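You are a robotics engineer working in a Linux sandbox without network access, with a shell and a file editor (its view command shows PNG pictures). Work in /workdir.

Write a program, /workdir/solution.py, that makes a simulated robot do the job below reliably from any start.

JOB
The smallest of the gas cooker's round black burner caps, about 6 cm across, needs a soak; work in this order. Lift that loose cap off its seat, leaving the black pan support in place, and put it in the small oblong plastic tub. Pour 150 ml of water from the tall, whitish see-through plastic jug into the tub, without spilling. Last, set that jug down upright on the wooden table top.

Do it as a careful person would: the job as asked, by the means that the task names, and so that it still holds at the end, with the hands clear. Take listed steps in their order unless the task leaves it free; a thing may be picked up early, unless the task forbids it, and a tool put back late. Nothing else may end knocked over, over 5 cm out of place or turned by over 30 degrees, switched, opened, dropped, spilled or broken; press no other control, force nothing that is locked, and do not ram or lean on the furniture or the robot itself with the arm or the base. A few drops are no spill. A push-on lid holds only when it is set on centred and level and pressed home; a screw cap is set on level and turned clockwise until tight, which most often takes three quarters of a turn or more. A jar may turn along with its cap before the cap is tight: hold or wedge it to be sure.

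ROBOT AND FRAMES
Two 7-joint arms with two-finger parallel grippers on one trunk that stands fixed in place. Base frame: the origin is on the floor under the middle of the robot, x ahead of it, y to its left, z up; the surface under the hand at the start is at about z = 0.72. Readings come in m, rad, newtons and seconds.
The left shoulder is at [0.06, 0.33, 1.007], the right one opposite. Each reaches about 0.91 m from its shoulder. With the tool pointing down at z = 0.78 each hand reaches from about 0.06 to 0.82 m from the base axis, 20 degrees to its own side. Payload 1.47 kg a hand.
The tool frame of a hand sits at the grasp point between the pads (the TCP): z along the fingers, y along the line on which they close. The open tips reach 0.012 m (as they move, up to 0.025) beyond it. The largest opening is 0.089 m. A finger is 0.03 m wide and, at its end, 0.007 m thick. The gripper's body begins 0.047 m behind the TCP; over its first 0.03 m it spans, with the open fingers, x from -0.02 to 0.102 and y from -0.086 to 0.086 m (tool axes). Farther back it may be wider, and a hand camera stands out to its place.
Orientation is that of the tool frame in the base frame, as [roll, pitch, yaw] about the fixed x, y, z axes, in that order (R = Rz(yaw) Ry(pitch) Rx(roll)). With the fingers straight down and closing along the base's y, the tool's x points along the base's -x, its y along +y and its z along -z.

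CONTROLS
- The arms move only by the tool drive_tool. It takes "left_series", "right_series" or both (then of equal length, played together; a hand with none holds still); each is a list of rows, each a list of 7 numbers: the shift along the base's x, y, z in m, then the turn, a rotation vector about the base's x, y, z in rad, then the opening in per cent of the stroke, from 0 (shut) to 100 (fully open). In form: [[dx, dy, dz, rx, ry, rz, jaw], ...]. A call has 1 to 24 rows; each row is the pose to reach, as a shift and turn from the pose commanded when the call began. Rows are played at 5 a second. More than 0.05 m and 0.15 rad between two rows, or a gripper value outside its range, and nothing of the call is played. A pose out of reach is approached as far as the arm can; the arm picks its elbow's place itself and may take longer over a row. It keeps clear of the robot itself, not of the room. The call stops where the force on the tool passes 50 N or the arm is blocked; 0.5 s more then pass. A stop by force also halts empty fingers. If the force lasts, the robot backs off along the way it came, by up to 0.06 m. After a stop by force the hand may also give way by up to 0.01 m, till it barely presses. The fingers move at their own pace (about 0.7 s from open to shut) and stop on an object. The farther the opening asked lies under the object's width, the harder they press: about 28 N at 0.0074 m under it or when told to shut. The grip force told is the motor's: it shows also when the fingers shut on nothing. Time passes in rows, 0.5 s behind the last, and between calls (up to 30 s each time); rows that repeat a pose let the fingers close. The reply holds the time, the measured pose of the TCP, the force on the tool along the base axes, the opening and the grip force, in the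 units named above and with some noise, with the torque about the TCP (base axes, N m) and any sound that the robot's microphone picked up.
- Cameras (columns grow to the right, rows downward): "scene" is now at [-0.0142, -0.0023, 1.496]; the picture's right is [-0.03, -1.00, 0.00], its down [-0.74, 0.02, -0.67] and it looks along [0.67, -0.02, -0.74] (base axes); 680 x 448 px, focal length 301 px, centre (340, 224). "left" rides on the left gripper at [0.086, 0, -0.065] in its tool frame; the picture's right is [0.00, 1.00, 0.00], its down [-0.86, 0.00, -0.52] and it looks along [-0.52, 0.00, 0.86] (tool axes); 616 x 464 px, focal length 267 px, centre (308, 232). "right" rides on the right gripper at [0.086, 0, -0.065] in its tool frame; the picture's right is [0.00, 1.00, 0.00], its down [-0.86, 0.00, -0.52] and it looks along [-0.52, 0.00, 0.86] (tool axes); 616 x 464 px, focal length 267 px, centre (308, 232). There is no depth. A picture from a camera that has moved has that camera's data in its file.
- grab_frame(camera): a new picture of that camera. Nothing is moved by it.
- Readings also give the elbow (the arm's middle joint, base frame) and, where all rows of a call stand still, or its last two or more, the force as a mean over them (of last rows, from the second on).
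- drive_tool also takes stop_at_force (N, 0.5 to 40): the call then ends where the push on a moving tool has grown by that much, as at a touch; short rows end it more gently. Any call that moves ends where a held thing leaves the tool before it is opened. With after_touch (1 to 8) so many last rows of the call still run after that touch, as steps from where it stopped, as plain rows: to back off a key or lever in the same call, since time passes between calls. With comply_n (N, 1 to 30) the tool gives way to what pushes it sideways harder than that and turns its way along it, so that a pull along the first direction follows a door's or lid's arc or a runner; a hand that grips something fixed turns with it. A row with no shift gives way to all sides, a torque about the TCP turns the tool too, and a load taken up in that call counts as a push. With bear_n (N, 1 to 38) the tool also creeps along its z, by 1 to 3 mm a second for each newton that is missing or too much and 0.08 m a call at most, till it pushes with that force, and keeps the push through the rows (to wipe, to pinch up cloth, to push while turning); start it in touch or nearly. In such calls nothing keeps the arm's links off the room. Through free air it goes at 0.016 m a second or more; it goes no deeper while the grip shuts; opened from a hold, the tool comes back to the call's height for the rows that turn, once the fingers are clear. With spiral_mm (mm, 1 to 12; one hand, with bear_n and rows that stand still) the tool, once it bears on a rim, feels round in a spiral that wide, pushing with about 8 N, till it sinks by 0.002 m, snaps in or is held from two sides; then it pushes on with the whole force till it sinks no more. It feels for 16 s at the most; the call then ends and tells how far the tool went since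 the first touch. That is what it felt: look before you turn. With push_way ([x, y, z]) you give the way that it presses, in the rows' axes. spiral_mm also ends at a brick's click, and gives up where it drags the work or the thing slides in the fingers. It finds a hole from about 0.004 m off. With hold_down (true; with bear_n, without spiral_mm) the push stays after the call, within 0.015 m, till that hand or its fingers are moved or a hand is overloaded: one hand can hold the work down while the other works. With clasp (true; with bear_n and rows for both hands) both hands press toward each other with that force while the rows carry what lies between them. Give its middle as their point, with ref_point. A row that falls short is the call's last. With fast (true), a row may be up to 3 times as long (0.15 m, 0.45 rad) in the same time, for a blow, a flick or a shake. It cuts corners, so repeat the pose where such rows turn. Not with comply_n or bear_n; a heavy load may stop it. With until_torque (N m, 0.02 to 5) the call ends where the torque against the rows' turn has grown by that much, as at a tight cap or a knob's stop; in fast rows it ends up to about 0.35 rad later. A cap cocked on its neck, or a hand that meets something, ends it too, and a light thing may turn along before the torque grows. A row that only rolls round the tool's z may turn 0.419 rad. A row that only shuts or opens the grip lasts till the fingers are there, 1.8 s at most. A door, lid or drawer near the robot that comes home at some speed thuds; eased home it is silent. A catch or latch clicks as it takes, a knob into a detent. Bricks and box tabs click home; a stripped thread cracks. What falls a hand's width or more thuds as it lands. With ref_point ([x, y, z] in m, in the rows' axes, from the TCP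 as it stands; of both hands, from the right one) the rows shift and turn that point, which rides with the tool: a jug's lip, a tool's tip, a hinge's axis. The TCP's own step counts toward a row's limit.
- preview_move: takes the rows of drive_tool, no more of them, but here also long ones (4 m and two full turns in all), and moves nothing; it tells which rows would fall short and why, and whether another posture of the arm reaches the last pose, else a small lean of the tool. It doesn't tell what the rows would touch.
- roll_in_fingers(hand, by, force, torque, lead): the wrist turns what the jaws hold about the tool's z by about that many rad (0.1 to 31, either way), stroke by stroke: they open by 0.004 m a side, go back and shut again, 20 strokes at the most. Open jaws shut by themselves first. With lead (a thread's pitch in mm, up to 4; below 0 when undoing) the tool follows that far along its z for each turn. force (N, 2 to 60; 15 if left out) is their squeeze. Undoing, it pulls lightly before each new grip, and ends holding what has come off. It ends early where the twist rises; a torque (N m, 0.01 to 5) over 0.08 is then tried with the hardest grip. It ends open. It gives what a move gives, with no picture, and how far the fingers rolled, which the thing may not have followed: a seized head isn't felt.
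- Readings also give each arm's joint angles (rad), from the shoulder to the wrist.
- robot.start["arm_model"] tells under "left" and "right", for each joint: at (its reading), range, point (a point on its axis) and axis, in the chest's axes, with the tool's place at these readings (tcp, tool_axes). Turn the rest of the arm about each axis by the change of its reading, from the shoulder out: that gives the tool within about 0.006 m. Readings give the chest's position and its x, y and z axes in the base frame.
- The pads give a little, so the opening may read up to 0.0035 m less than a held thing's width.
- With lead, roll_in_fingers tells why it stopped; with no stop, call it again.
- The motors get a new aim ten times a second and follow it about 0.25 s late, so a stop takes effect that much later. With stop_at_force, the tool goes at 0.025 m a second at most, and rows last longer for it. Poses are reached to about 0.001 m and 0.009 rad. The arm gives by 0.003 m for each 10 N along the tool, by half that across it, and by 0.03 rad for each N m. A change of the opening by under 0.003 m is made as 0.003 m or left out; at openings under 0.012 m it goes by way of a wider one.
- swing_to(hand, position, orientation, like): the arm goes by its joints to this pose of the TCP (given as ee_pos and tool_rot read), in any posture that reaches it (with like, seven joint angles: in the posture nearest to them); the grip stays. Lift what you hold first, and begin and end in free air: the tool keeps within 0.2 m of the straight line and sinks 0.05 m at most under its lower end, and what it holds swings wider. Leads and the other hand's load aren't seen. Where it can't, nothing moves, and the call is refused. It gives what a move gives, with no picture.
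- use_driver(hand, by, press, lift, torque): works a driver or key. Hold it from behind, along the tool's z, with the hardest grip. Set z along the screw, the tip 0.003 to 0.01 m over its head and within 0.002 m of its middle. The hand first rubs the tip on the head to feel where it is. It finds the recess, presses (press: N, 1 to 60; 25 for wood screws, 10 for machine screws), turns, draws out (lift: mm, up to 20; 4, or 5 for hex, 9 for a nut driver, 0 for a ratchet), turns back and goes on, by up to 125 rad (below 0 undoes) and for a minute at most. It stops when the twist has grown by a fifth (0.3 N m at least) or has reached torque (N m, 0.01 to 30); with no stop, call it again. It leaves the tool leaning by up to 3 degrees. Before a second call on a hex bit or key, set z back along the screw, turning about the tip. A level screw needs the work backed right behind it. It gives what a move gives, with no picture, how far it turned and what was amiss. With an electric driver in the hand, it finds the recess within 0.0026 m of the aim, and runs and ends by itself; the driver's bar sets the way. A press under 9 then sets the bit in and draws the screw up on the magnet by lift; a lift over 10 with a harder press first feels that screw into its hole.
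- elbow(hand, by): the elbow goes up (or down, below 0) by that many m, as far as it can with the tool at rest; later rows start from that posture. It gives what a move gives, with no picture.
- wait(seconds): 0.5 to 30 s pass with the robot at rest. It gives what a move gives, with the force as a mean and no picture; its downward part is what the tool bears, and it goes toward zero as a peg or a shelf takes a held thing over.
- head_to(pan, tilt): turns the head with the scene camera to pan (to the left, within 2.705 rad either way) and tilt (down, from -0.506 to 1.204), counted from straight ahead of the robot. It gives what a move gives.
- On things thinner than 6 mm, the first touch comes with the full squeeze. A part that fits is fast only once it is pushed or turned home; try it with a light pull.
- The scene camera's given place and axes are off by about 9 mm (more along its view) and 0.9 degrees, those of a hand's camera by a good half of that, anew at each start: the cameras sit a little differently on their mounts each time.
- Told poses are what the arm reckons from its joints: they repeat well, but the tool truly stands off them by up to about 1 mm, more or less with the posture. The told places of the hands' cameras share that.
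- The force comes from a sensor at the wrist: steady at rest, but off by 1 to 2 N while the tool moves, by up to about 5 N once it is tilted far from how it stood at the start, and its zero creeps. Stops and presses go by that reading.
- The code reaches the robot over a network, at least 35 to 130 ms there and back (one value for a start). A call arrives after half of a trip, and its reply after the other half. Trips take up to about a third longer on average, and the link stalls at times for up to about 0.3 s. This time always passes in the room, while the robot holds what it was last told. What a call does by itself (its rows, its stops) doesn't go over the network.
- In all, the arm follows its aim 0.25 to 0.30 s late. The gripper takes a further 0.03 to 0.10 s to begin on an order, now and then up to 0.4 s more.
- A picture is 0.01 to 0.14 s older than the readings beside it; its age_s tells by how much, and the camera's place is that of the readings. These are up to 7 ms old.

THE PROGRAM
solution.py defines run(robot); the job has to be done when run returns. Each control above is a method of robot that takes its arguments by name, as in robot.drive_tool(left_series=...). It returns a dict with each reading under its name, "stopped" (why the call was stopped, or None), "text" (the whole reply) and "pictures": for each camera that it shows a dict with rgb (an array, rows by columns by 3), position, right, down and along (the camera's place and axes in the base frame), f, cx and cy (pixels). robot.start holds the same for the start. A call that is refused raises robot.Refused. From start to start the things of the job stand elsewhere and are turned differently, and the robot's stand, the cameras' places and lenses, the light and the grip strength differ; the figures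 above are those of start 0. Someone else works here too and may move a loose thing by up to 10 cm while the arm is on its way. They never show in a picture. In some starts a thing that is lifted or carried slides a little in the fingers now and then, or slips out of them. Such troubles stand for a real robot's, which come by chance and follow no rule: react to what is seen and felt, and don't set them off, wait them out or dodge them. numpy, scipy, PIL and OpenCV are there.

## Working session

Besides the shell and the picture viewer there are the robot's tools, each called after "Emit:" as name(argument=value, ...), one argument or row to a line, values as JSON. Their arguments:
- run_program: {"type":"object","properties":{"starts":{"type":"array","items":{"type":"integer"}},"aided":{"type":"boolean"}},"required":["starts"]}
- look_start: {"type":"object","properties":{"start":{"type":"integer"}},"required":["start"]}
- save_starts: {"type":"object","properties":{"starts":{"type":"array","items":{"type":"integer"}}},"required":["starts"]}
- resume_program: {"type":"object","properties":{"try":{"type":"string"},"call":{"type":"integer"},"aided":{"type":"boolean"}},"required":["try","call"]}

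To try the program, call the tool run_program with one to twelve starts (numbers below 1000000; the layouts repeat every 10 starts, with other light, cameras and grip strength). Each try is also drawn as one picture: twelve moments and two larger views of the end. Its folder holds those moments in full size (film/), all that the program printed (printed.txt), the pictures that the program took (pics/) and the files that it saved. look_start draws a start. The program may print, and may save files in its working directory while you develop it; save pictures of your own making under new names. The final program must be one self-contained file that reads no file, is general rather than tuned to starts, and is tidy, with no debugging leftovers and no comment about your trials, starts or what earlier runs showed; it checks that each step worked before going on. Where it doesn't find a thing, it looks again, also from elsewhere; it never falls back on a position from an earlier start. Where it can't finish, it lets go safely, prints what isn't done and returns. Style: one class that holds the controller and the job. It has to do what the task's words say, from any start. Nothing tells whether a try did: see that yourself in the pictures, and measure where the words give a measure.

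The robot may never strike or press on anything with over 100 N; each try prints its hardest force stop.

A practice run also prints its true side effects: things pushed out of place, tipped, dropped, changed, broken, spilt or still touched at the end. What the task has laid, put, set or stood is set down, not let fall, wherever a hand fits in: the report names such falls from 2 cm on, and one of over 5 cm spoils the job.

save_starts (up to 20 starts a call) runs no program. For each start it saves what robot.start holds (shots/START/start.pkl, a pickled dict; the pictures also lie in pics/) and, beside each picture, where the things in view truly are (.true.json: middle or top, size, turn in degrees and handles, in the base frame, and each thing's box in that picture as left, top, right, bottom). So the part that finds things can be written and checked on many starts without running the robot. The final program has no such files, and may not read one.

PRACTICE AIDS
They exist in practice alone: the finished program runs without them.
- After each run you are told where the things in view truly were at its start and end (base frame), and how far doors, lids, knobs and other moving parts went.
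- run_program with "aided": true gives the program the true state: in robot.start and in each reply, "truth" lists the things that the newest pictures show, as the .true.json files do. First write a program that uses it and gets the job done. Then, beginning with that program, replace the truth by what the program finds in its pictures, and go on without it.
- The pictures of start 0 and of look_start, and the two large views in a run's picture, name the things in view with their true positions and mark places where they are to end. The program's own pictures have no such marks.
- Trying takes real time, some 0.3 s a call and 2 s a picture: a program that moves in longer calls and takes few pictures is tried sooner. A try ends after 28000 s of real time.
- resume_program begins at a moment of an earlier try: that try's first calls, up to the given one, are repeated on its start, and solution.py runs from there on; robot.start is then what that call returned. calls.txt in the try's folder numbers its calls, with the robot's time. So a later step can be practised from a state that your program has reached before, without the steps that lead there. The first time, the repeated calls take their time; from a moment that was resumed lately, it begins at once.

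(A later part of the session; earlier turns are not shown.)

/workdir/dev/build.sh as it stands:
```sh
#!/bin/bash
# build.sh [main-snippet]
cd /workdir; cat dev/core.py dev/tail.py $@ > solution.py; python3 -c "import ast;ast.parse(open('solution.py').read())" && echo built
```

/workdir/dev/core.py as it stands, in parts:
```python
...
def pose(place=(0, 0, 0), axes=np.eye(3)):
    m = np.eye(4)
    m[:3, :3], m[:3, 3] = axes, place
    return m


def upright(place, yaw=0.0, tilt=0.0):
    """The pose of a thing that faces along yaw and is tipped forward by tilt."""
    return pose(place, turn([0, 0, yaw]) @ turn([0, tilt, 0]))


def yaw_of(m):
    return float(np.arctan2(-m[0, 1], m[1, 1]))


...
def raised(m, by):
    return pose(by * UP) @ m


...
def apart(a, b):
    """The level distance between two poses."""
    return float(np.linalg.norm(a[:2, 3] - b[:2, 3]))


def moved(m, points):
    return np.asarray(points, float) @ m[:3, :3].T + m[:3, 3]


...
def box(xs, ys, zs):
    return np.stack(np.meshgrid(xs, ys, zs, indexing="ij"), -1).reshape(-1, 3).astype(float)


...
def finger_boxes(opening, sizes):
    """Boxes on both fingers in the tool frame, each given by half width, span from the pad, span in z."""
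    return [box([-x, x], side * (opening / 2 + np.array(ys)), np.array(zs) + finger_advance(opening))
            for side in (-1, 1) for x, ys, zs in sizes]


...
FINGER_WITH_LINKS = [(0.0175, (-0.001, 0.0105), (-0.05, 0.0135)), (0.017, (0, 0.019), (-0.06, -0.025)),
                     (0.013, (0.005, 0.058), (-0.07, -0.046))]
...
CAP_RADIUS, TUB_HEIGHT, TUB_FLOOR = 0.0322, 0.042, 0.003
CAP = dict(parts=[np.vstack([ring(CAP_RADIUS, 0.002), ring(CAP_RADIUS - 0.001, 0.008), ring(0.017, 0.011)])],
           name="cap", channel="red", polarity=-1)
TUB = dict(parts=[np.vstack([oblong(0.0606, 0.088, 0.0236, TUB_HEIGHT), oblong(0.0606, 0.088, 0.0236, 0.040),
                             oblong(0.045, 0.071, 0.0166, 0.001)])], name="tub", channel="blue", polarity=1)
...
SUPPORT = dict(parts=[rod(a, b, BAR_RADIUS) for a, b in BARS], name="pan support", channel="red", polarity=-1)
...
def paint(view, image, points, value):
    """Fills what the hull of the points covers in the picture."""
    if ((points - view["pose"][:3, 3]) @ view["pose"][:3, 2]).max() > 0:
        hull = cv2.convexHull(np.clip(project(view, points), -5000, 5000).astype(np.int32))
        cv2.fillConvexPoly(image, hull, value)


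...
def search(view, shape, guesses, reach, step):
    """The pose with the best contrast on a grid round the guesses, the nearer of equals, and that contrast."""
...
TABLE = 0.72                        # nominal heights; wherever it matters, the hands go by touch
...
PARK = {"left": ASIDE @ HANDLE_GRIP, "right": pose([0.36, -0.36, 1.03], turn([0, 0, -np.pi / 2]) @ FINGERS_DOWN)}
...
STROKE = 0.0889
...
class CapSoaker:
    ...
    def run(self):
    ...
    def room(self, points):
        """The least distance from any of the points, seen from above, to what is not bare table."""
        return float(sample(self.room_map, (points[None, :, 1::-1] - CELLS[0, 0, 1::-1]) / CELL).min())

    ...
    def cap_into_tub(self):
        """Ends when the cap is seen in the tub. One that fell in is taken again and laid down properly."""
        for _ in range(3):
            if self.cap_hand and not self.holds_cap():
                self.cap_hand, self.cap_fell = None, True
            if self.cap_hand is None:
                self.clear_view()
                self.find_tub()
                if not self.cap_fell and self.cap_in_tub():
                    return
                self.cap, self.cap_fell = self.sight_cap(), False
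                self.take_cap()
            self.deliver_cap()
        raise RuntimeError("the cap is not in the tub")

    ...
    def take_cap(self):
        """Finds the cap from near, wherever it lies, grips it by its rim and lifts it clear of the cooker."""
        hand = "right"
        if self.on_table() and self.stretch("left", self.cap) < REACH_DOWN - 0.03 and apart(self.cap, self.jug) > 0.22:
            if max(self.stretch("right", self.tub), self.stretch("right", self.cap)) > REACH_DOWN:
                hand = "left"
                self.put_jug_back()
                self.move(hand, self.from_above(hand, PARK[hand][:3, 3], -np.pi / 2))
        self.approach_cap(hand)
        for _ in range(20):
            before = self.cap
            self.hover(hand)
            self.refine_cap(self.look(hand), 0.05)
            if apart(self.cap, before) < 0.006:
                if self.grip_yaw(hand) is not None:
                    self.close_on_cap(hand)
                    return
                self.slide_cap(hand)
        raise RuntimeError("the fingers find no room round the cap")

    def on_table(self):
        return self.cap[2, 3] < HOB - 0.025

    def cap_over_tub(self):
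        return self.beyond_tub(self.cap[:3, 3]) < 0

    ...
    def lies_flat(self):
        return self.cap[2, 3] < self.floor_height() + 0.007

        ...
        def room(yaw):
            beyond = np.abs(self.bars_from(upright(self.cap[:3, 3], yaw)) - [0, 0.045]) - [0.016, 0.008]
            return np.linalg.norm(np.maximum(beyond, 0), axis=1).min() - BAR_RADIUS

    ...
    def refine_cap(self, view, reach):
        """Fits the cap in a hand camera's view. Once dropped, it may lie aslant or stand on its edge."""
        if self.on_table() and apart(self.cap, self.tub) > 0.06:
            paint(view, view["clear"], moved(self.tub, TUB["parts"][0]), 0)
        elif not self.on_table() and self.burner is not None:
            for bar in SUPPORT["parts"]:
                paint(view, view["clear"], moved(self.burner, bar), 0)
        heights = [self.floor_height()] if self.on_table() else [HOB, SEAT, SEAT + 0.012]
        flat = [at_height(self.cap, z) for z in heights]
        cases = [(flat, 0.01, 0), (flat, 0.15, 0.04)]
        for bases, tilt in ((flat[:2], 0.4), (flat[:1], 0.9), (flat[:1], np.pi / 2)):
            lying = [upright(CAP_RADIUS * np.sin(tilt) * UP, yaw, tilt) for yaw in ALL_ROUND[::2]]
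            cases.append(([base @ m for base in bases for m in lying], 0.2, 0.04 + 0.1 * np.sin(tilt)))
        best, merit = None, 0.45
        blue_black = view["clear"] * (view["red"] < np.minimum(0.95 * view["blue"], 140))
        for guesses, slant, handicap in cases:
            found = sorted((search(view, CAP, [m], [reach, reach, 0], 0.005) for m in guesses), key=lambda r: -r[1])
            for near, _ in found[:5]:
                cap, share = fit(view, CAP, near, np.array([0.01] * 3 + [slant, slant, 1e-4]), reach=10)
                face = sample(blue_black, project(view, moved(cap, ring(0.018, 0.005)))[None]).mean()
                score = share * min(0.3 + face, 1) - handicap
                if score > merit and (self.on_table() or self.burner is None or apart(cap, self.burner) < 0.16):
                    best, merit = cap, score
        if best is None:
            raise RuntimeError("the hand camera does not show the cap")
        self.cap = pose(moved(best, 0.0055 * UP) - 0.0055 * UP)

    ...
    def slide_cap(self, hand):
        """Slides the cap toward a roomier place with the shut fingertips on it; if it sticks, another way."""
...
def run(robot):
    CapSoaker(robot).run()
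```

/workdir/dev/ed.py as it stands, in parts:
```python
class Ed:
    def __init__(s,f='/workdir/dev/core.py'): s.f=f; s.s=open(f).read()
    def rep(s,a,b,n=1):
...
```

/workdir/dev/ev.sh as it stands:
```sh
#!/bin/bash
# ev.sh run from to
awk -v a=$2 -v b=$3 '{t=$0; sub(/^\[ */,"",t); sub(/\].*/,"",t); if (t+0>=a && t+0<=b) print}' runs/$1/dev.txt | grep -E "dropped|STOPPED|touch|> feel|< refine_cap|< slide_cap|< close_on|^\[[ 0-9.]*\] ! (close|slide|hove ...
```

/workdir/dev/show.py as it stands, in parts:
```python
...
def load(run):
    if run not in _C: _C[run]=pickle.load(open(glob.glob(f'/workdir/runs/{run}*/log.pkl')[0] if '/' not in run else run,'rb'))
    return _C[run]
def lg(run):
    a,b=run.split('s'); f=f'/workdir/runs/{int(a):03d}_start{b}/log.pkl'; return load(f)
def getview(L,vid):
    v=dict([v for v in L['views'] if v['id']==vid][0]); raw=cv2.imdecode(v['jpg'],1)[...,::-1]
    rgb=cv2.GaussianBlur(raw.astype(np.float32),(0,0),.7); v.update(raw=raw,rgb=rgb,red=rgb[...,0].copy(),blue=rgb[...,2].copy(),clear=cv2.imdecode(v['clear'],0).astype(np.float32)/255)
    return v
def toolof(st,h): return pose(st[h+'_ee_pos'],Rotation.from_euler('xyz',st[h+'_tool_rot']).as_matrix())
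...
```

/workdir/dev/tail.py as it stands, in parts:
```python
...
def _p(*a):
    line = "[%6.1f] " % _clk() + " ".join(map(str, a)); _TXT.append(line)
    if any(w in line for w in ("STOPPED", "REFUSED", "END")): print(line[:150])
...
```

View /workdir/dev/m.png

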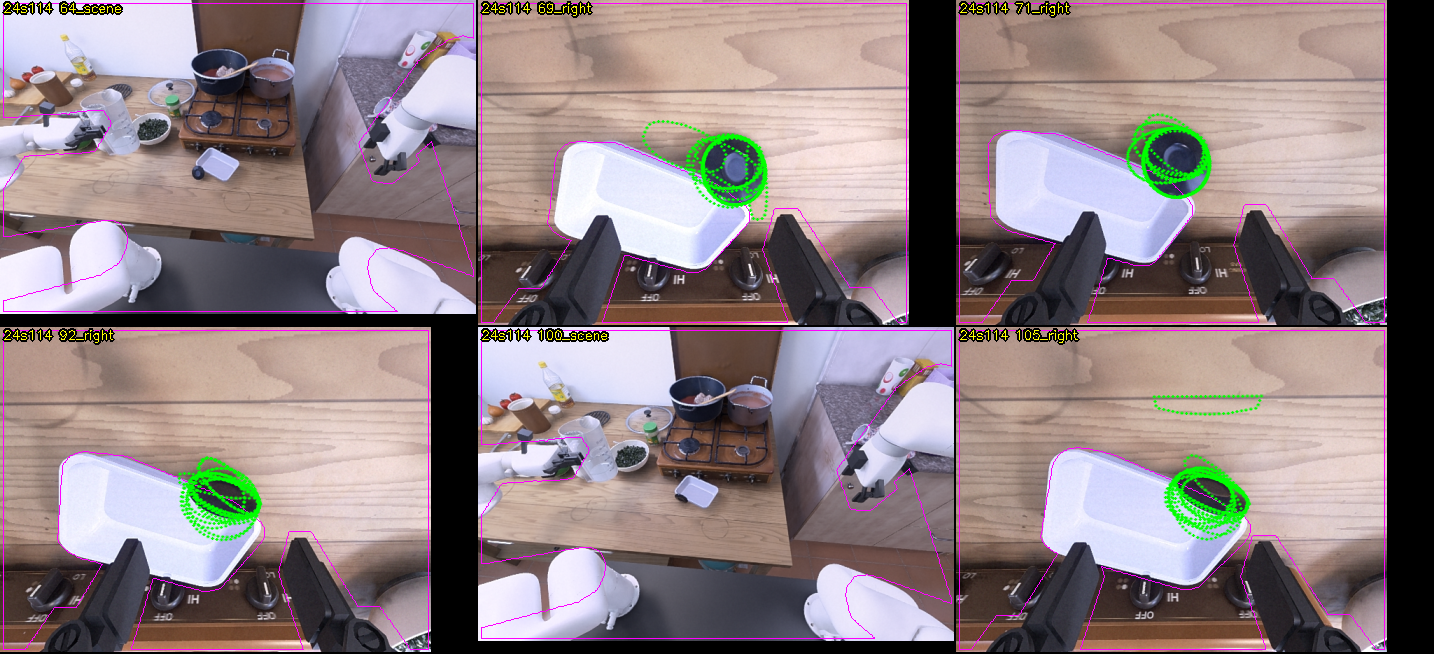

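```bash
cd /workdir; cat > dev/t_intub.py <<'E'
from show import *
import sys
for f in sorted(glob.glob('runs/02[1-4]_start*/log.pkl')):
    L=pickle.load(open(f,'rb')); out=[]; car=[]
    for v in L['views']:
        t=v['truth'].get('small burner cap'); tb=v['truth'].get('clear plastic tub')
        if not t or not tb or v['tub'] is None: continue
        c=np.array(t['centre']); tub=upright([*tb['centre'][:2],TABLE],np.radians(tb['yaw']+90))
        if 0.77<c[2]<0.80 and v['camera']=='scene': car.append(c[2])
        if v['camera']=='scene' and abs(c[2]-0.729)<0.003 and apart(tub,v['tub'])<0.012 and np.allclose(toolof(v['state'],'right'),PARK['right'],atol=0.03) and abs(toolof(v['state'],'left')[1,3]-PARK['left'][1,3])<0.03:
            rel=moved(np.linalg.inv(v['tub']),c)
            if out and np.linalg.norm(out[-1][0]-rel[:2]*1000)<6: continue
            view=getview(L,v['id'])
            cap,score=search(view,CAP,[raised(v['tub'],TUB_FLOOR)],[0.06,0.06,0],0.006)
            out.append(((rel[:2]*1000).round(),(moved(np.linalg.inv(v['tub']),cap[:3,3])[:2]*1000).round(),round(score,2)))
    if '024' in f or any(o[2]<0.8 for o in out): print(f[5:-8], 'carry', sorted(set(np.round(car,3).tolist())), [(o[0].tolist(),o[1].tolist(),o[2]) for o in out])
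    elif '023' in f: print(f[5:-8], 'carry', sorted(set(np.round(car,3).tolist())), [o[2] for o in out])
E
python3 dev/t_intub.py
```

```text
023_start74 carry [0.781, 0.782] [0.97]
023_start79 carry [0.782] [1.0]
023_start82 carry [0.777, 0.778] [1.0]
023_start83 carry [0.783] [0.99]
023_start84 carry [0.777, 0.782] [0.99]
023_start86 carry [0.787, 0.788] [1.0]
023_start87 carry [0.784] [1.0]
023_start88 carry [0.782] [1.0]
023_start90 carry [0.783] [1.0]
023_start91 carry [0.782] [1.0]
024_start110 carry [0.782] [([-8.0, -15.0], [-6.0, -20.0], 1.0)]
024_start111 carry [] [([1.0, 34.0], [1.0, 30.0], 1.0)]
024_start113 carry [0.778, 0.782] [([-21.0, 26.0], [-23.0, 23.0], 0.99)]
024_start114 carry [0.783] []
024_start115 carry [0.777, 0.778, 0.785] [([-16.0, -49.0], [-19.0, -48.0], 1.0), ([6.0, -33.0], [3.0, -32.0], 1.0)]
024_start117 carry [0.783] [([12.0, -5.0], [11.0, -7.0], 1.0)]
024_start118 carry [0.783] [([-12.0, -28.0], [-12.0, -28.0], 1.0)]
024_start119 carry [0.777] [([-2.0, -8.0], [1.0, -12.0], 1.0), ([12.0, 39.0], [16.0, 36.0], 1.0)]
```

```bash
cd /workdir; cat dev/ed.py | head -30; python3 - <<'E'
p='dev/core.py'; s=open(p).read()
def rep(a,b):
    global s
    assert s.count(a)==1,(s.count(a),a); s=s.replace(a,b)
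rep('''        """Ends when the cap is seen in the tub. One that fell in is taken again and laid down properly."""''',
    '''        """Ends when the cap is seen in the tub. One that fell in is laid down anew, if the fingers fit round it."""''')
rep('''                    return
                self.slide_cap(hand)
''','''                    return
                if self.cap_over_tub() and self.lies_flat():    # sliding it there would drag the tub along
                    break
                self.slide_cap(hand)
''')
rep('''        if self.on_table() and apart(self.cap, self.tub) > 0.06:
            paint(view, view["clear"], moved(self.tub, TUB["parts"][0]), 0)
        elif not self.on_table() and self.burner is not None:
            for bar in SUPPORT["parts"]:
                paint(view, view["clear"], moved(self.burner, bar), 0)
''','''        if not self.on_table() and self.burner is not None:
            for bar in SUPPORT["parts"]:
                paint(view, view["clear"], moved(self.burner, bar), 0)
        blue_black = view["clear"] * (view["red"] < np.minimum(0.95 * view["blue"], 140))
        if self.on_table() and apart(self.cap, self.tub) > 0.06:
            paint(view, view["clear"], moved(self.tub, TUB["parts"][0]), 0)
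''')
rep('''        best, merit = None, 0.45
        blue_black = view["clear"] * (view["red"] < np.minimum(0.95 * view["blue"], 140))
''','''        best, merit = None, 0.45
''')
open(p,'w').write(s)
E
cat > dev/t_edge.py <<'E'
from show import *
L=lg('24s114')
class Me(CapSoaker):
    def __init__(s): pass
for vid in ('69_right','71_right','92_right','105_right','117_right'):
    v=getview(L,vid); v['clear'][4:-4,4:-4]=np.maximum(v['clear'][4:-4,4:-4],0)
    me=Me(); me.tub=v['tub']; me.burner=np.eye(4); c=v['truth']['small burner cap']; me.cap=pose([*c['centre'][:2],TABLE])
    # rebuild the mask
    v['clear'][:]=0; v['clear'][4:-4,4:-4]=1; tool=toolof(v['state'],'right')
    for part in finger_boxes(min(v['state']['right_opening'],STROKE),FINGER_WITH_LINKS)+[box([0,.03],[-.09,.09],[-.047])]: paint(v,v['clear'],moved(tool,part),0)
    try: me.refine_cap(v,0.05); print(vid,me.cap[:3,3].round(3),c['centre'],c.get('tilt'))
    except RuntimeError as e: print(vid,e,c['centre'])
E
python3 dev/t_edge.py
```

```text
class Ed:
    def __init__(s,f='/workdir/dev/core.py'): s.f=f; s.s=open(f).read()
    def rep(s,a,b,n=1):
        assert s.s.count(a)==n,(s.s.count(a),a)
        s.s=s.s.replace(a,b)
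    def span(s,a,b,new):
        i=s.s.index(a); j=s.s.index(b,i+1); s.s=s.s[:i]+new+s.s[j:]
    def save(s): open(s.f,'w').write(s.s)
69_right [0.441 0.224 0.738] [0.444, 0.223, 0.743] 44
71_right [0.442 0.22  0.739] [0.444, 0.223, 0.743] 44
92_right [0.454 0.2   0.741] [0.448, 0.2, 0.752] 91
105_right [0.451 0.197 0.749] [0.448, 0.2, 0.752] 91
117_right [0.466 0.206 0.732] [0.448, 0.2, 0.752] 91
```

```bash
cd /workdir; cp dev/core.py dev/core_v019.py; ls dev/x_*.py; cat > dev/x_moved.py <<'E'

def _main(me):
    """Practice for things that were moved: the remembered places are made wrong just before the arm sets out."""
    rng = np.random.default_rng(int(me.brightest["left"].sum()) % 100000)
    done = set()
    def wrong_tub(tag):
        if tag in done: return
        done.add(tag)
        for _ in range(300):
            a, d = rng.uniform(0, 6.28), rng.uniform(0.06, 0.1)
            t = upright(me.tub[:3, 3] + d * np.array([np.cos(a), np.sin(a), 0]), yaw_of(me.tub) + rng.uniform(-0.4, 0.4))
            if me.room(moved(t, TUB["parts"][0])) > 0.005: break
        _p("END wrong tub", tag, (t - me.tub)[:2, 3].round(3)); me.tub = t
    deliver, face, follow, tip = me.deliver_cap, me.face_tub, me.follow_jug, me.dispense
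    def deliver_cap():
        wrong_tub("deliver"); deliver()
    def face_tub():
        wrong_tub("face"); face()
    def follow_jug():
        import sys
        follow()
        if sys._getframe(1).f_code.co_name == "take_jug" and "jug" not in done:
            done.add("jug"); a = rng.uniform(0, 6.28); d = rng.uniform(0.06, 0.1) * np.array([np.cos(a), np.sin(a), 0])
            me.jug = pose(d) @ me.jug; _p("END wrong jug", d[:2].round(3))
    me.deliver_cap, me.face_tub, me.follow_jug = deliver_cap, face_tub, follow_jug
    me.run()
E
dev/build.sh dev/x_moved.py
```

```text
dev/x_drop.py
dev/x_drop2.py
built
```

Emit:
run_program(
  starts=[120,121,122,123,124,126,127,129],
  aided=true,
)

```text
start 120: the program ran to its end; ended at 178 s after 136 calls; force stops 0; side effects: none; picture: runs/025_start120/film.png
truly, at the start (base frame, m): small burner cap middle [0.701, -0.112, 0.83], turned 180.0 degrees; clear plastic tub middle [0.382, 0.004, 0.741], turned 163.0 degrees; plastic jug middle [0.62, 0.027, 0.937], turned -4.0 degrees; front right ring knob middle [0.567, -0.16, 0.767], turned to 0.0 degrees (shut 0.0, open 160.0); back right ring knob middle [0.567, -0.05, 0.767], turned to 0.0 degrees (shut 0.0, open 160.0); back left ring knob middle [0.567, 0.085, 0.767], turned to 0.0 degrees (shut 0.0, open 160.0); front left ring knob middle [0.567, 0.195, 0.767], turned to 0.0 degrees (shut 0.0, open 160.0)
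truly, at the end (base frame, m): clear plastic tub middle [0.383, 0.005, 0.741], turned 163.0 degrees; plastic jug middle [0.446, 0.183, 0.826], turned -10.0 degrees; milk jug middle [0.565, 0.635, 0.77], turned -80.0 degrees; front right ring knob middle [0.567, -0.16, 0.767], turned to 0.0 degrees (shut 0.0, open 160.0); bowl of boiled managu middle [0.655, 0.45, 0.76], turned 180.0 degrees; right table drawer middle [0.434, 0.48, 0.616], slid to -0.0 (shut 0.0, open 0.32); oven mitt middle [0.656, -0.677, 0.954]; front left ring knob middle [0.567, 0.195, 0.767], turned to 0.0 degrees (shut 0.0, open 160.0); salt dish middle [0.685, 0.63, 0.743], turned 180.0 degrees
truly, parts that move: front right ring knob turns from 0 (shut) to 160 (open) degrees: 0 at the start, 0 to 0 on the way, 0 at the end; back right ring knob turns from 0 (shut) to 160 (open) degrees: 0 at the start, 0 to 0 on the way, 0 at the end; back left ring knob turns from 0 (shut) to 160 (open) degrees: 0 at the start, 0 to 0 on the way, 0 at the end; front left ring knob turns from 0 (shut) to 160 (open) degrees: 0 at the start, 0 to 0 on the way, 0 at the end; right table drawer slides from 0 (shut) to 320 (open) mm: -0 at the start, -0 to -0 on the way, -0 at the end
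[  43.1] END wrong tub deliver [-0.006  0.063]
[  80.0] END wrong jug [-0.045  0.041]
[ 100.6] < take_jug  END volume 401.80347220277685 opening 0.0155
[ 100.6] END wrong tub face [ 0.009 -0.07 ]
Trouble in pouring 150 ml into the tub: the tub was moved
[ 106.8] < take_jug  END volume 401.80347220277685 opening 0.0159
[ 169.7] END set-down weight 381.8 volume 255.6
Done: the cap soaks in 151 ml and the jug stands on the table.
[ 177.4] END real 505 s cpu 7 mem 168

start 121: the program ran to its end; ended at 154 s after 130 calls; force stops 0; side effects: none; picture: runs/025_start121/film.png
truly, at the start (base frame, m): small burner cap middle [0.701, -0.062, 0.83], turned 180.0 degrees; clear plastic tub middle [0.285, 0.04, 0.741], turned -142.0 degrees; plastic jug middle [0.62, 0.077, 0.937], turned -4.0 degrees; front right ring knob middle [0.567, -0.11, 0.767], turned to 0.0 degrees (shut 0.0, open 160.0); back right ring knob middle [0.567, 0.0, 0.767], turned to 0.0 degrees (shut 0.0, open 160.0); back left ring knob middle [0.567, 0.135, 0.767], turned to 0.0 degrees (shut 0.0, open 160.0); front left ring knob middle [0.567, 0.245, 0.767], turned to 0.0 degrees (shut 0.0, open 160.0)
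truly, at the end (base frame, m): clear plastic tub middle [0.285, 0.04, 0.741], turned -142.0 degrees; plastic jug middle [0.443, 0.131, 0.826], turned -20.0 degrees; milk jug middle [0.565, 0.685, 0.77], turned -80.0 degrees; bowl of boiled managu middle [0.655, 0.5, 0.76], turned 180.0 degrees; oven mitt middle [0.655, -0.627, 0.954]; front left ring knob middle [0.567, 0.245, 0.767], turned to 0.0 degrees (shut 0.0, open 160.0); front right ring knob middle [0.567, -0.11, 0.767], turned to 0.0 degrees (shut 0.0, open 160.0); right table drawer middle [0.434, 0.53, 0.616], slid to -0.0 (shut 0.0, open 0.32)
truly, parts that move: front right ring knob turns from 0 (shut) to 160 (open) degrees: 0 at the start, 0 to 0 on the way, 0 at the end; back right ring knob turns from 0 (shut) to 160 (open) degrees: 0 at the start, 0 to 0 on the way, 0 at the end; back left ring knob turns from 0 (shut) to 160 (open) degrees: 0 at the start, 0 to 0 on the way, 0 at the end; front left ring knob turns from 0 (shut) to 160 (open) degrees: 0 at the start, 0 to 0 on the way, 0 at the end; right table drawer slides from 0 (shut) to 320 (open) mm: -0 at the start, -0 to -0 on the way, -0 at the end
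[  40.6] END wrong tub deliver [0.068 0.03 ]
[  66.5] END wrong jug [-0.072  0.019]
[  84.4] < take_jug  END volume 340.9344347277915 opening 0.0155
[  84.4] END wrong tub face [0.048 0.056]
Trouble in pouring 150 ml into the tub: the tub was moved
[  90.4] < take_jug  END volume 340.9344347277915 opening 0.0158
[ 146.6] END set-down weight 359.8 volume 197.6
Done: the cap soaks in 146 ml and the jug stands on the table.
[ 153.9] END real 397 s cpu 7 mem 167

start 122: the program ran to its end; ended at 226 s after 171 calls; force stops 0; side effects: none; picture: runs/025_start122/film.png
truly, at the start (base frame, m): small burner cap middle [0.701, -0.012, 0.83], turned 180.0 degrees; clear plastic tub middle [0.447, 0.44, 0.741], turned -34.0 degrees; plastic jug middle [0.62, 0.127, 0.937], turned -4.0 degrees; work table top [0.711, 0.69, 0.72], turned 180.0 degrees; oven mitt middle [0.655, -0.577, 0.954]; purple basin middle [0.724, -0.753, 0.993], turned 180.0 degrees
truly, at the end (base frame, m): clear plastic tub middle [0.447, 0.44, 0.741], turned -34.0 degrees; plastic jug middle [0.425, 0.127, 0.826], turned -21.0 degrees; oven mitt middle [0.655, -0.577, 0.954]; front left ring knob middle [0.567, 0.295, 0.767], turned to 0.0 degrees (shut 0.0, open 160.0); bowl of boiled managu middle [0.655, 0.55, 0.76], turned 180.0 degrees; milk jug middle [0.565, 0.735, 0.77], turned -80.0 degrees; back left ring knob middle [0.567, 0.185, 0.767], turned to 0.0 degrees (shut 0.0, open 160.0)
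truly, parts that move: front left ring knob turns from 0 (shut) to 160 (open) degrees: 0 at the start, 0 to 0 on the way, 0 at the end; back left ring knob turns from 0 (shut) to 160 (open) degrees: 0 at the start, 0 to 0 on the way, 0 at the end; front right ring knob turns from 0 (shut) to 160 (open) degrees: 0 at the start, 0 to 0 on the way, 0 at the end; back right ring knob turns from 0 (shut) to 160 (open) degrees: 0 at the start, 0 to 0 on the way, 0 at the end; right table drawer slides from 0 (shut) to 320 (open) mm: -0 at the start, -0 to -0 on the way, -0 at the end
[  40.5] END wrong tub deliver [-0.018 -0.097]
Trouble in putting the cap in the tub: the hand camera does not show the cap
[ 135.1] END wrong jug [ 0.062 -0.008]
[ 154.2] < take_jug  END volume 366.92883023797424 opening 0.0156
[ 154.2] END wrong tub face [-0.008 -0.074]
Trouble in pouring 150 ml into the tub: the tub was moved
[ 160.6] < take_jug  END volume 366.92883023797424 opening 0.0160
[ 218.6] END set-down weight 393.5 volume 225.1
Done: the cap soaks in 148 ml and the jug stands on the table.
[ 226.2] END real 517 s cpu 9 mem 167

start 123: the program ran to its end; ended at 292 s after 229 calls; force stops 0; side effects: none; picture: runs/025_start123/film.png
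truly, at the start (base frame, m): small burner cap middle [0.701, -0.062, 0.83], turned 180.0 degrees; clear plastic tub middle [0.366, 0.089, 0.741], turned -56.0 degrees; plastic jug middle [0.62, 0.077, 0.937], turned -4.0 degrees; front left ring knob middle [0.567, 0.245, 0.767], turned to 0.0 degrees (shut 0.0, open 160.0); back left ring knob middle [0.567, 0.135, 0.767], turned to 0.0 degrees (shut 0.0, open 160.0); front right ring knob middle [0.567, -0.11, 0.767], turned to 0.0 degrees (shut 0.0, open 160.0)
truly, at the end (base frame, m): clear plastic tub middle [0.366, 0.089, 0.741], turned -56.0 degrees; plastic jug middle [0.448, 0.255, 0.826], turned -9.0 degrees; milk jug middle [0.565, 0.685, 0.77], turned -80.0 degrees; bowl of boiled managu middle [0.655, 0.5, 0.76], turned 180.0 degrees; oven mitt middle [0.655, -0.627, 0.954]; front left ring knob middle [0.567, 0.245, 0.767], turned to 0.0 degrees (shut 0.0, open 160.0); front right ring knob middle [0.567, -0.11, 0.767], turned to 0.0 degrees (shut 0.0, open 160.0); right table drawer middle [0.434, 0.53, 0.616], slid to -0.0 (shut 0.0, open 0.32)
truly, parts that move: front left ring knob turns from 0 (shut) to 160 (open) degrees: 0 at the start, 0 to 0 on the way, 0 at the end; back left ring knob turns from 0 (shut) to 160 (open) degrees: 0 at the start, 0 to 0 on the way, 0 at the end; front right ring knob turns from 0 (shut) to 160 (open) degrees: 0 at the start, 0 to 0 on the way, 0 at the end; right table drawer slides from 0 (shut) to 320 (open) mm: -0 at the start, -0 to -0 on the way, -0 at the end; back right ring knob turns from 0 (shut) to 160 (open) degrees: 0 at the start, 0 to 0 on the way, 0 at the end
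[  39.3] END wrong tub deliver [0.07 0.03]
[  39.3] END wrong jug [0.063 0.071]
[  57.8] < take_jug  END volume 337.47156206739294 opening 0.0155
[  92.3] < take_jug  END volume 337.47156206739294 opening 0.0155
[  92.3] END wrong tub face [-0.022  0.058]
Trouble in pouring 150 ml into the tub: the tub was moved
[  99.3] < take_jug  END volume 337.47156206739294 opening 0.0155
Trouble in pouring 150 ml into the tub: the handle has slid in the fingers
[ 133.0] END set-down weight 514.8 volume 347.4
[ 156.1] < take_jug  END volume 347.43283765349696 opening 0.0155
Trouble in pouring 150 ml into the tub: the handle has slid in the fingers
[ 219.5] END set-down weight 337.4 volume 206.4
[ 242.6] < take_jug  END volume 206.38243129126906 opening 0.0155
[ 285.4] END set-down weight 411.3 volume 197.0
Done: the cap soaks in 149 ml and the jug stands on the table.
[ 292.2] END real 706 s cpu 10 mem 175

start 124: the program ran to its end; ended at 188 s after 141 calls; force stops 0; side effects: none; picture: runs/025_start124/film.png
truly, at the start (base frame, m): small burner cap middle [0.701, -0.062, 0.83], turned 180.0 degrees; clear plastic tub middle [0.468, 0.169, 0.741], turned 161.0 degrees; plastic jug middle [0.62, 0.077, 0.937], turned -4.0 degrees; front left ring knob middle [0.567, 0.245, 0.767], turned to 0.0 degrees (shut 0.0, open 160.0); large burner cap middle [0.708, 0.201, 0.83], turned 180.0 degrees; front right ring knob middle [0.567, -0.11, 0.767], turned to 0.0 degrees (shut 0.0, open 160.0); bowl of boiled managu middle [0.655, 0.5, 0.76], turned 180.0 degrees; back left ring knob middle [0.567, 0.135, 0.767], turned to 0.0 degrees (shut 0.0, open 160.0); back right ring knob middle [0.567, 0.0, 0.767], turned to 0.0 degrees (shut 0.0,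 open 160.0)
truly, at the end (base frame, m): clear plastic tub middle [0.468, 0.169, 0.741], turned 161.0 degrees; plastic jug middle [0.353, 0.017, 0.826], turned -39.0 degrees; milk jug middle [0.565, 0.685, 0.77], turned -80.0 degrees; bowl of boiled managu middle [0.655, 0.5, 0.76], turned 180.0 degrees; oven mitt middle [0.655, -0.627, 0.954]; front left ring knob middle [0.567, 0.245, 0.767], turned to 0.0 degrees (shut 0.0, open 160.0); front right ring knob middle [0.567, -0.11, 0.767], turned to 0.0 degrees (shut 0.0, open 160.0); right table drawer middle [0.434, 0.53, 0.616], slid to -0.0 (shut 0.0, open 0.32)
truly, parts that move: front left ring knob turns from 0 (shut) to 160 (open) degrees: 0 at the start, 0 to 0 on the way, 0 at the end; front right ring knob turns from 0 (shut) to 160 (open) degrees: 0 at the start, 0 to 0 on the way, 0 at the end; back left ring knob turns from 0 (shut) to 160 (open) degrees: 0 at the start, 0 to 0 on the way, 0 at the end; back right ring knob turns from 0 (shut) to 160 (open) degrees: 0 at the start, 0 to 0 on the way, 0 at the end; right table drawer slides from 0 (shut) to 320 (open) mm: -0 at the start, -0 to -0 on the way, -0 at the end
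[  44.7] END wrong tub deliver [-0.055  0.043]
[  44.7] END wrong jug [ 0.047 -0.081]
[  63.6] < take_jug  END volume 412.3107112064772 opening 0.0156
[ 105.2] < take_jug  END volume 412.3107112064772 opening 0.0156
[ 105.2] END wrong tub face [-0.044 -0.066]
Trouble in pouring 150 ml into the tub: the tub was moved
[ 111.9] < take_jug  END volume 412.3107112064772 opening 0.0156
[ 180.0] END set-down weight 466.4 volume 268.7
Done: the cap soaks in 147 ml and the jug stands on the table.
[ 188.2] END real 559 s cpu 7 mem 167

start 126: the program ran to its end; ended at 241 s after 187 calls; force stops 0; side effects: none; picture: runs/025_start126/film.png
truly, at the start (base frame, m): small burner cap middle [0.751, -0.062, 0.83], turned 180.0 degrees; clear plastic tub middle [0.494, 0.083, 0.741], turned 45.0 degrees; plastic jug middle [0.67, 0.077, 0.937], turned -4.0 degrees; front right ring knob middle [0.617, -0.11, 0.767], turned to 0.0 degrees (shut 0.0, open 160.0); back right ring knob middle [0.617, 0.0, 0.767], turned to 0.0 degrees (shut 0.0, open 160.0); back left ring knob middle [0.617, 0.135, 0.767], turned to 0.0 degrees (shut 0.0, open 160.0); front left ring knob middle [0.617, 0.245, 0.767], turned to 0.0 degrees (shut 0.0, open 160.0)
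truly, at the end (base frame, m): clear plastic tub middle [0.494, 0.083, 0.741], turned 45.0 degrees; plastic jug middle [0.339, 0.215, 0.826], turned -32.0 degrees; milk jug middle [0.615, 0.685, 0.77], turned -80.0 degrees; bowl of boiled managu middle [0.705, 0.5, 0.76], turned 180.0 degrees; right table drawer middle [0.484, 0.53, 0.616], slid to -0.0 (shut 0.0, open 0.32); front left ring knob middle [0.617, 0.245, 0.767], turned to 0.0 degrees (shut 0.0, open 160.0); oven mitt middle [0.705, -0.627, 0.954]; front right ring knob middle [0.617, -0.11, 0.767], turned to 0.0 degrees (shut 0.0, open 160.0)
truly, parts that move: front right ring knob turns from 0 (shut) to 160 (open) degrees: 0 at the start, 0 to 0 on the way, 0 at the end; back right ring knob turns from 0 (shut) to 160 (open) degrees: 0 at the start, 0 to 0 on the way, 0 at the end; back left ring knob turns from 0 (shut) to 160 (open) degrees: 0 at the start, 0 to 0 on the way, 0 at the end; front left ring knob turns from 0 (shut) to 160 (open) degrees: 0 at the start, 0 to 0 on the way, 0 at the end; right table drawer slides from 0 (shut) to 320 (open) mm: -0 at the start, -0 to -0 on the way, -0 at the end
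[  41.8] END wrong tub deliver [-0.036  0.062]
[  41.8] END wrong jug [ 0.092 -0.034]
Trouble in putting the cap in the tub: the hand camera does not show the jug
[  55.9] STOPPED 49 drive_tool stopped in row 8 (right hand): the held thing left the tool; the commanded pose is now the measured one [-3.5, -0.3, 0.
Trouble in putting the cap in the tub: the right wrist was stopped: stopped in row 8 (right hand): the held thing left the tool; the commanded pose is now the measured one
[  95.2] STOPPED 76 drive_tool stopped in row 5 (right hand): the held thing left the tool; the commanded pose is now the measured one [-0.6, 0.3, -0.
Trouble in putting the cap in the tub: the right arm was stopped: stopped in row 5 (right hand): the held thing left the tool; the commanded pose is now the measured one
[ 170.2] < take_jug  END volume 394.815133692403 opening 0.0157
[ 170.2] END wrong tub face [-0.003  0.061]
Trouble in pouring 150 ml into the tub: the tub was moved
[ 175.9] < take_jug  END volume 394.815133692403 opening 0.0157
[ 233.4] END set-down weight 436.3 volume 250.8
Done: the cap soaks in 149 ml and the jug stands on the table.
[ 240.6] END real 574 s cpu 11 mem 168

start 127: the program ran to its end; ended at 170 s after 141 calls; force stops 0; side effects: none; picture: runs/025_start127/film.png
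truly, at the start (base frame, m): small burner cap middle [0.701, -0.112, 0.83], turned 180.0 degrees; clear plastic tub middle [0.477, 0.024, 0.741], turned -122.0 degrees; plastic jug middle [0.62, 0.027, 0.937], turned -4.0 degrees; front left ring knob middle [0.567, 0.195, 0.767], turned to 0.0 degrees (shut 0.0, open 160.0); back left ring knob middle [0.567, 0.085, 0.767], turned to 0.0 degrees (shut 0.0, open 160.0); front right ring knob middle [0.567, -0.16, 0.767], turned to 0.0 degrees (shut 0.0, open 160.0); back right ring knob middle [0.567, -0.05, 0.767], turned to 0.0 degrees (shut 0.0, open 160.0)
truly, at the end (base frame, m): clear plastic tub middle [0.477, 0.024, 0.741], turned -122.0 degrees; plastic jug middle [0.383, 0.207, 0.826], turned -19.0 degrees; milk jug middle [0.565, 0.635, 0.77], turned -80.0 degrees; front right ring knob middle [0.567, -0.16, 0.767], turned to 0.0 degrees (shut 0.0, open 160.0); bowl of boiled managu middle [0.655, 0.45, 0.76], turned 180.0 degrees; right table drawer middle [0.434, 0.48, 0.616], slid to -0.0 (shut 0.0, open 0.32); oven mitt middle [0.655, -0.677, 0.954]; front left ring knob middle [0.567, 0.195, 0.767], turned to 0.0 degrees (shut 0.0, open 160.0); salt dish middle [0.685, 0.63, 0.743], turned 180.0 degrees
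truly, parts that move: front left ring knob turns from 0 (shut) to 160 (open) degrees: 0 at the start, 0 to 0 on the way, 0 at the end; back left ring knob turns from 0 (shut) to 160 (open) degrees: 0 at the start, 0 to 0 on the way, 0 at the end; front right ring knob turns from 0 (shut) to 160 (open) degrees: 0 at the start, 0 to 0 on the way, 0 at the end; back right ring knob turns from 0 (shut) to 160 (open) degrees: 0 at the start, 0 to 0 on the way, 0 at the end; right table drawer slides from 0 (shut) to 320 (open) mm: -0 at the start, -0 to -0 on the way, -0 at the end
[  41.0] END wrong tub deliver [-0.069 -0.012]
[  41.0] END wrong jug [0.015 0.094]
[  59.5] < take_jug  END volume 408.8085259751072 opening 0.0156
[ 100.9] < take_jug  END volume 408.8085259751072 opening 0.0160
[ 100.9] END wrong tub face [-0.026 -0.07 ]
Trouble in pouring 150 ml into the tub: the tub was moved
[ 107.7] < take_jug  END volume 408.8085259751072 opening 0.0160
[ 163.4] END set-down weight 411.8 volume 268.9
Done: the cap soaks in 148 ml and the jug stands on the table.
[ 170.4] END real 521 s cpu 8 mem 170

start 129: the program ran to its end; ended at 213 s after 170 calls; force stops 0; side effects: none; picture: runs/025_start129/film.png
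truly, at the start (base frame, m): small burner cap middle [0.701, -0.112, 0.83], turned 180.0 degrees; clear plastic tub middle [0.493, 0.039, 0.741], turned 177.0 degrees; plastic jug middle [0.62, 0.027, 0.937], turned -4.0 degrees; back left ring knob middle [0.567, 0.085, 0.767], turned to 0.0 degrees (shut 0.0, open 160.0); front left ring knob middle [0.567, 0.195, 0.767], turned to 0.0 degrees (shut 0.0, open 160.0); back right ring knob middle [0.567, -0.05, 0.767], turned to 0.0 degrees (shut 0.0, open 160.0); large burner cap middle [0.708, 0.151, 0.83], turned 180.0 degrees; front right ring knob middle [0.567, -0.16, 0.767], turned to 0.0 degrees (shut 0.0, open 160.0)
truly, at the end (base frame, m): clear plastic tub middle [0.493, 0.039, 0.741], turned 177.0 degrees; plastic jug middle [0.375, 0.208, 0.826], turned -30.0 degrees; milk jug middle [0.565, 0.635, 0.77], turned -80.0 degrees; front right ring knob middle [0.567, -0.16, 0.767], turned to 0.0 degrees (shut 0.0, open 160.0); bowl of boiled managu middle [0.655, 0.45, 0.76], turned 180.0 degrees; right table drawer middle [0.434, 0.48, 0.616], slid to -0.0 (shut 0.0, open 0.32); oven mitt middle [0.655, -0.677, 0.954]; front left ring knob middle [0.567, 0.195, 0.767], turned to 0.0 degrees (shut 0.0, open 160.0); salt dish middle [0.685, 0.63, 0.743], turned 180.0 degrees
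truly, parts that move: back left ring knob turns from 0 (shut) to 160 (open) degrees: 0 at the start, 0 to 0 on the way, 0 at the end; front left ring knob turns from 0 (shut) to 160 (open) degrees: 0 at the start, 0 to 0 on the way, 0 at the end; back right ring knob turns from 0 (shut) to 160 (open) degrees: 0 at the start, 0 to 0 on the way, 0 at the end; front right ring knob turns from 0 (shut) to 160 (open) degrees: 0 at the start, 0 to 0 on the way, 0 at the end; right table drawer slides from 0 (shut) to 320 (open) mm: -0 at the start, -0 to -0 on the way, -0 at the end
[  40.9] END wrong tub deliver [-0.067 -0.06 ]
[  40.9] STOPPED 34 drive_tool stopped in row 1 (right hand): the held thing left the tool; the commanded pose is now the measured one [-0.3, -1.0, -0
Trouble in putting the cap in the tub: the right arm was stopped: stopped in row 1 (right hand): the held thing left the tool; the commanded pose is now the measured one
[  73.6] END wrong jug [-0.063 -0.024]
[  91.6] < take_jug  END volume 375.6293034204404 opening 0.0155
[ 122.8] < take_jug  END volume 375.6293034204404 opening 0.0155
[ 122.8] END wrong tub face [-0.077  0.022]
Trouble in pouring 150 ml into the tub: the tub was moved
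[ 129.6] < take_jug  END volume 375.6293034204404 opening 0.0155
[ 205.2] END set-down weight 417.4 volume 232.8
Done: the cap soaks in 151 ml and the jug stands on the table.
[ 212.6] END real 660 s cpu 9 mem 167
```

```bash
cd /workdir; dev/ev.sh 025_start122 40 135 | head -40; grep -n "does not show the cap" -B30 runs/025_start122/dev.txt | grep -E "fit cap|> |< " | head -20 | cut -c1-150
```

```text
[  40.5] < close_on_cap  (0.7013 -0.0128 0.8246 ) cap [ 0.421 -0.043  0.783] y134.0 t1 tool [ 0.4206 -0.0435  0.7929]
[  47.3] > feel call 37 right (0.3700 0.1450 0.7659 y-130.0 t-180.0)
[  49.0] > feel call 38 right (0.3700 0.1450 0.7279 y-130.0 t-180.0)
[  51.6] touch 40  row 5 (right hand): the [0.4, 0.5, 0.5] [-0.1, 0.3, 0.1]
[  65.6] < find_tub False (0.4487 0.4269 0.7200 y146.1 t-0.0) cap [0.37  0.144 0.725] y-85.0 t0 tub [0.447 0.44  0.741] y-34.0 t0 jug [0.62  0.127 0.937] y-4.0 t0
[  75.5] < refine_cap  (0.3707 0.1432 0.7227 ) cap [0.37  0.144 0.725] y-85.0 t0 tool [ 0.3595 -0.3601  1.0302]
[  77.3] ! refine_cap RuntimeError('the hand camera does not show the cap') 
[  84.3] < find_tub True (0.4487 0.4269 0.7200 y146.1 t-0.0) cap [0.364 0.075 0.725] y-85.0 t0 tub [0.447 0.44  0.741] y-34.0 t0 jug [0.62  0.127 0.937] y-4.0 t0
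[  94.4] < refine_cap  (0.3647 0.0743 0.7221 ) cap [0.364 0.075 0.725] y-85.0 t0 tool [ 0.3595 -0.3601  1.0302]
[  96.2] < refine_cap  (0.3646 0.0745 0.7218 ) cap [0.364 0.075 0.725] y-85.0 t0 tool [ 0.3595 -0.3601  1.0302]
[  97.5] > feel call 74 left (0.3646 0.0745 0.7280 y140.0 t-180.0)
[  97.5] touch 75  row 18 (left hand): the [-0.4, 0.1, 1.1] [-0.3, 0.1, 0.1]
[ 104.3] > feel call 77 left (0.3647 0.0743 0.7567 y140.0 t-180.0)
[ 107.6] < close_on_cap  (0.3646 0.0745 0.7218 ) cap [0.364 0.075 0.777] y-85.0 t0 tool [ 0.3595 -0.36    1.0302]
[ 116.0] < find_tub True (0.4474 0.4392 0.7200 y145.8 t-0.0) cap [0.449 0.427 0.777] y101.0 t0 tub [0.447 0.44  0.741] y-34.0 t0 jug [0.62  0.127 0.937] y-4.0 t0
[ 117.6] > feel call 87 left (0.4474 0.4392 0.7679 y-33.9 t-180.0)
[ 119.2] > feel call 88 left (0.4474 0.4392 0.7299 y-33.9 t-180.0)
[ 121.9] touch 90  row 4 (left hand): the  [-0.2, 0.5, 0.3] [-0.4, 0.3, 0.2]
430-[  77.3]    fit cap ['58_left'] (0.3831 0.0900 0.7391 y-157.9 t43.8) share 0.29
431-[  77.3]    fit cap ['58_left'] (0.3770 0.0885 0.7388 y-138.4 t38.1) share 0.33
432-[  77.3]    fit cap ['58_left'] (0.3931 0.0905 0.7413 y179.8 t51.5) share 0.38
433-[  77.3]    fit cap ['58_left'] (0.3776 0.0903 0.7460 y-123.1 t42.0) share 0.31
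434-[  77.3]    fit cap ['58_left'] (0.3727 0.0948 0.7433 y137.1 t54.6) share 0.21
453-[  77.3]    fit cap ['58_left'] (0.3795 0.0901 0.7498 y-20.6 t88.2) share 0.30
454-[  77.3]    fit cap ['58_left'] (0.3942 0.0874 0.7449 y-179.8 t94.4) share 0.35
455-[  77.3]    fit cap ['58_left'] (0.3866 0.0889 0.7420 y-164.5 t98.5) share 0.36
456-[  77.3]    fit cap ['58_left'] (0.3858 0.0872 0.7499 y0.1 t84.1) share 0.40
457-[  77.3]    fit cap ['58_left'] (0.3819 0.0921 0.7472 y-36.0 t85.4) share 0.24
```

```bash
cd /workdir; awk 'length>120{print FILENAME": "FNR": "length}' dev/core.py; python3 - <<'E'
import ast,re,collections
s=open('dev/core.py').read(); t=ast.parse(s)
names=collections.Counter()
for n in ast.walk(t):
    if isinstance(n,ast.Name) and isinstance(n.ctx,ast.Load): names[n.id]+=1
    if isinstance(n,ast.Attribute) and isinstance(n.ctx,ast.Load): names[n.attr]+=1
for n in ast.walk(t):
    if isinstance(n,(ast.FunctionDef,ast.ClassDef)) and not names[n.name]: print('unused def',n.name)
    if isinstance(n,ast.Name) and isinstance(n.ctx,ast.Store) and not names[n.id] and n.id!='_': print('unused name',n.id,n.lineno)
    if isinstance(n,ast.Attribute) and isinstance(n.ctx,ast.Store) and not names[n.attr]: print('unused attr',n.attr)
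    if isinstance(n,ast.FunctionDef):
        used={m.id for m in ast.walk(n) if isinstance(m,ast.Name) and isinstance(m.ctx,ast.Load)}
        for a in n.args.args:
            if a.arg not in used and a.arg!='self': print('unused arg',n.name,a.arg)
        for m in ast.walk(n):
            if isinstance(m,ast.Name) and isinstance(m.ctx,ast.Store) and m.id not in used and m.id!='_': print('unused local',n.name,m.id)
E
grep -n -i -E "truth|open\(|pickle|start [0-9]|trial|debug|todo" dev/core.py; cp dev/core.py solution.py
```

```text
unused def __init__
```

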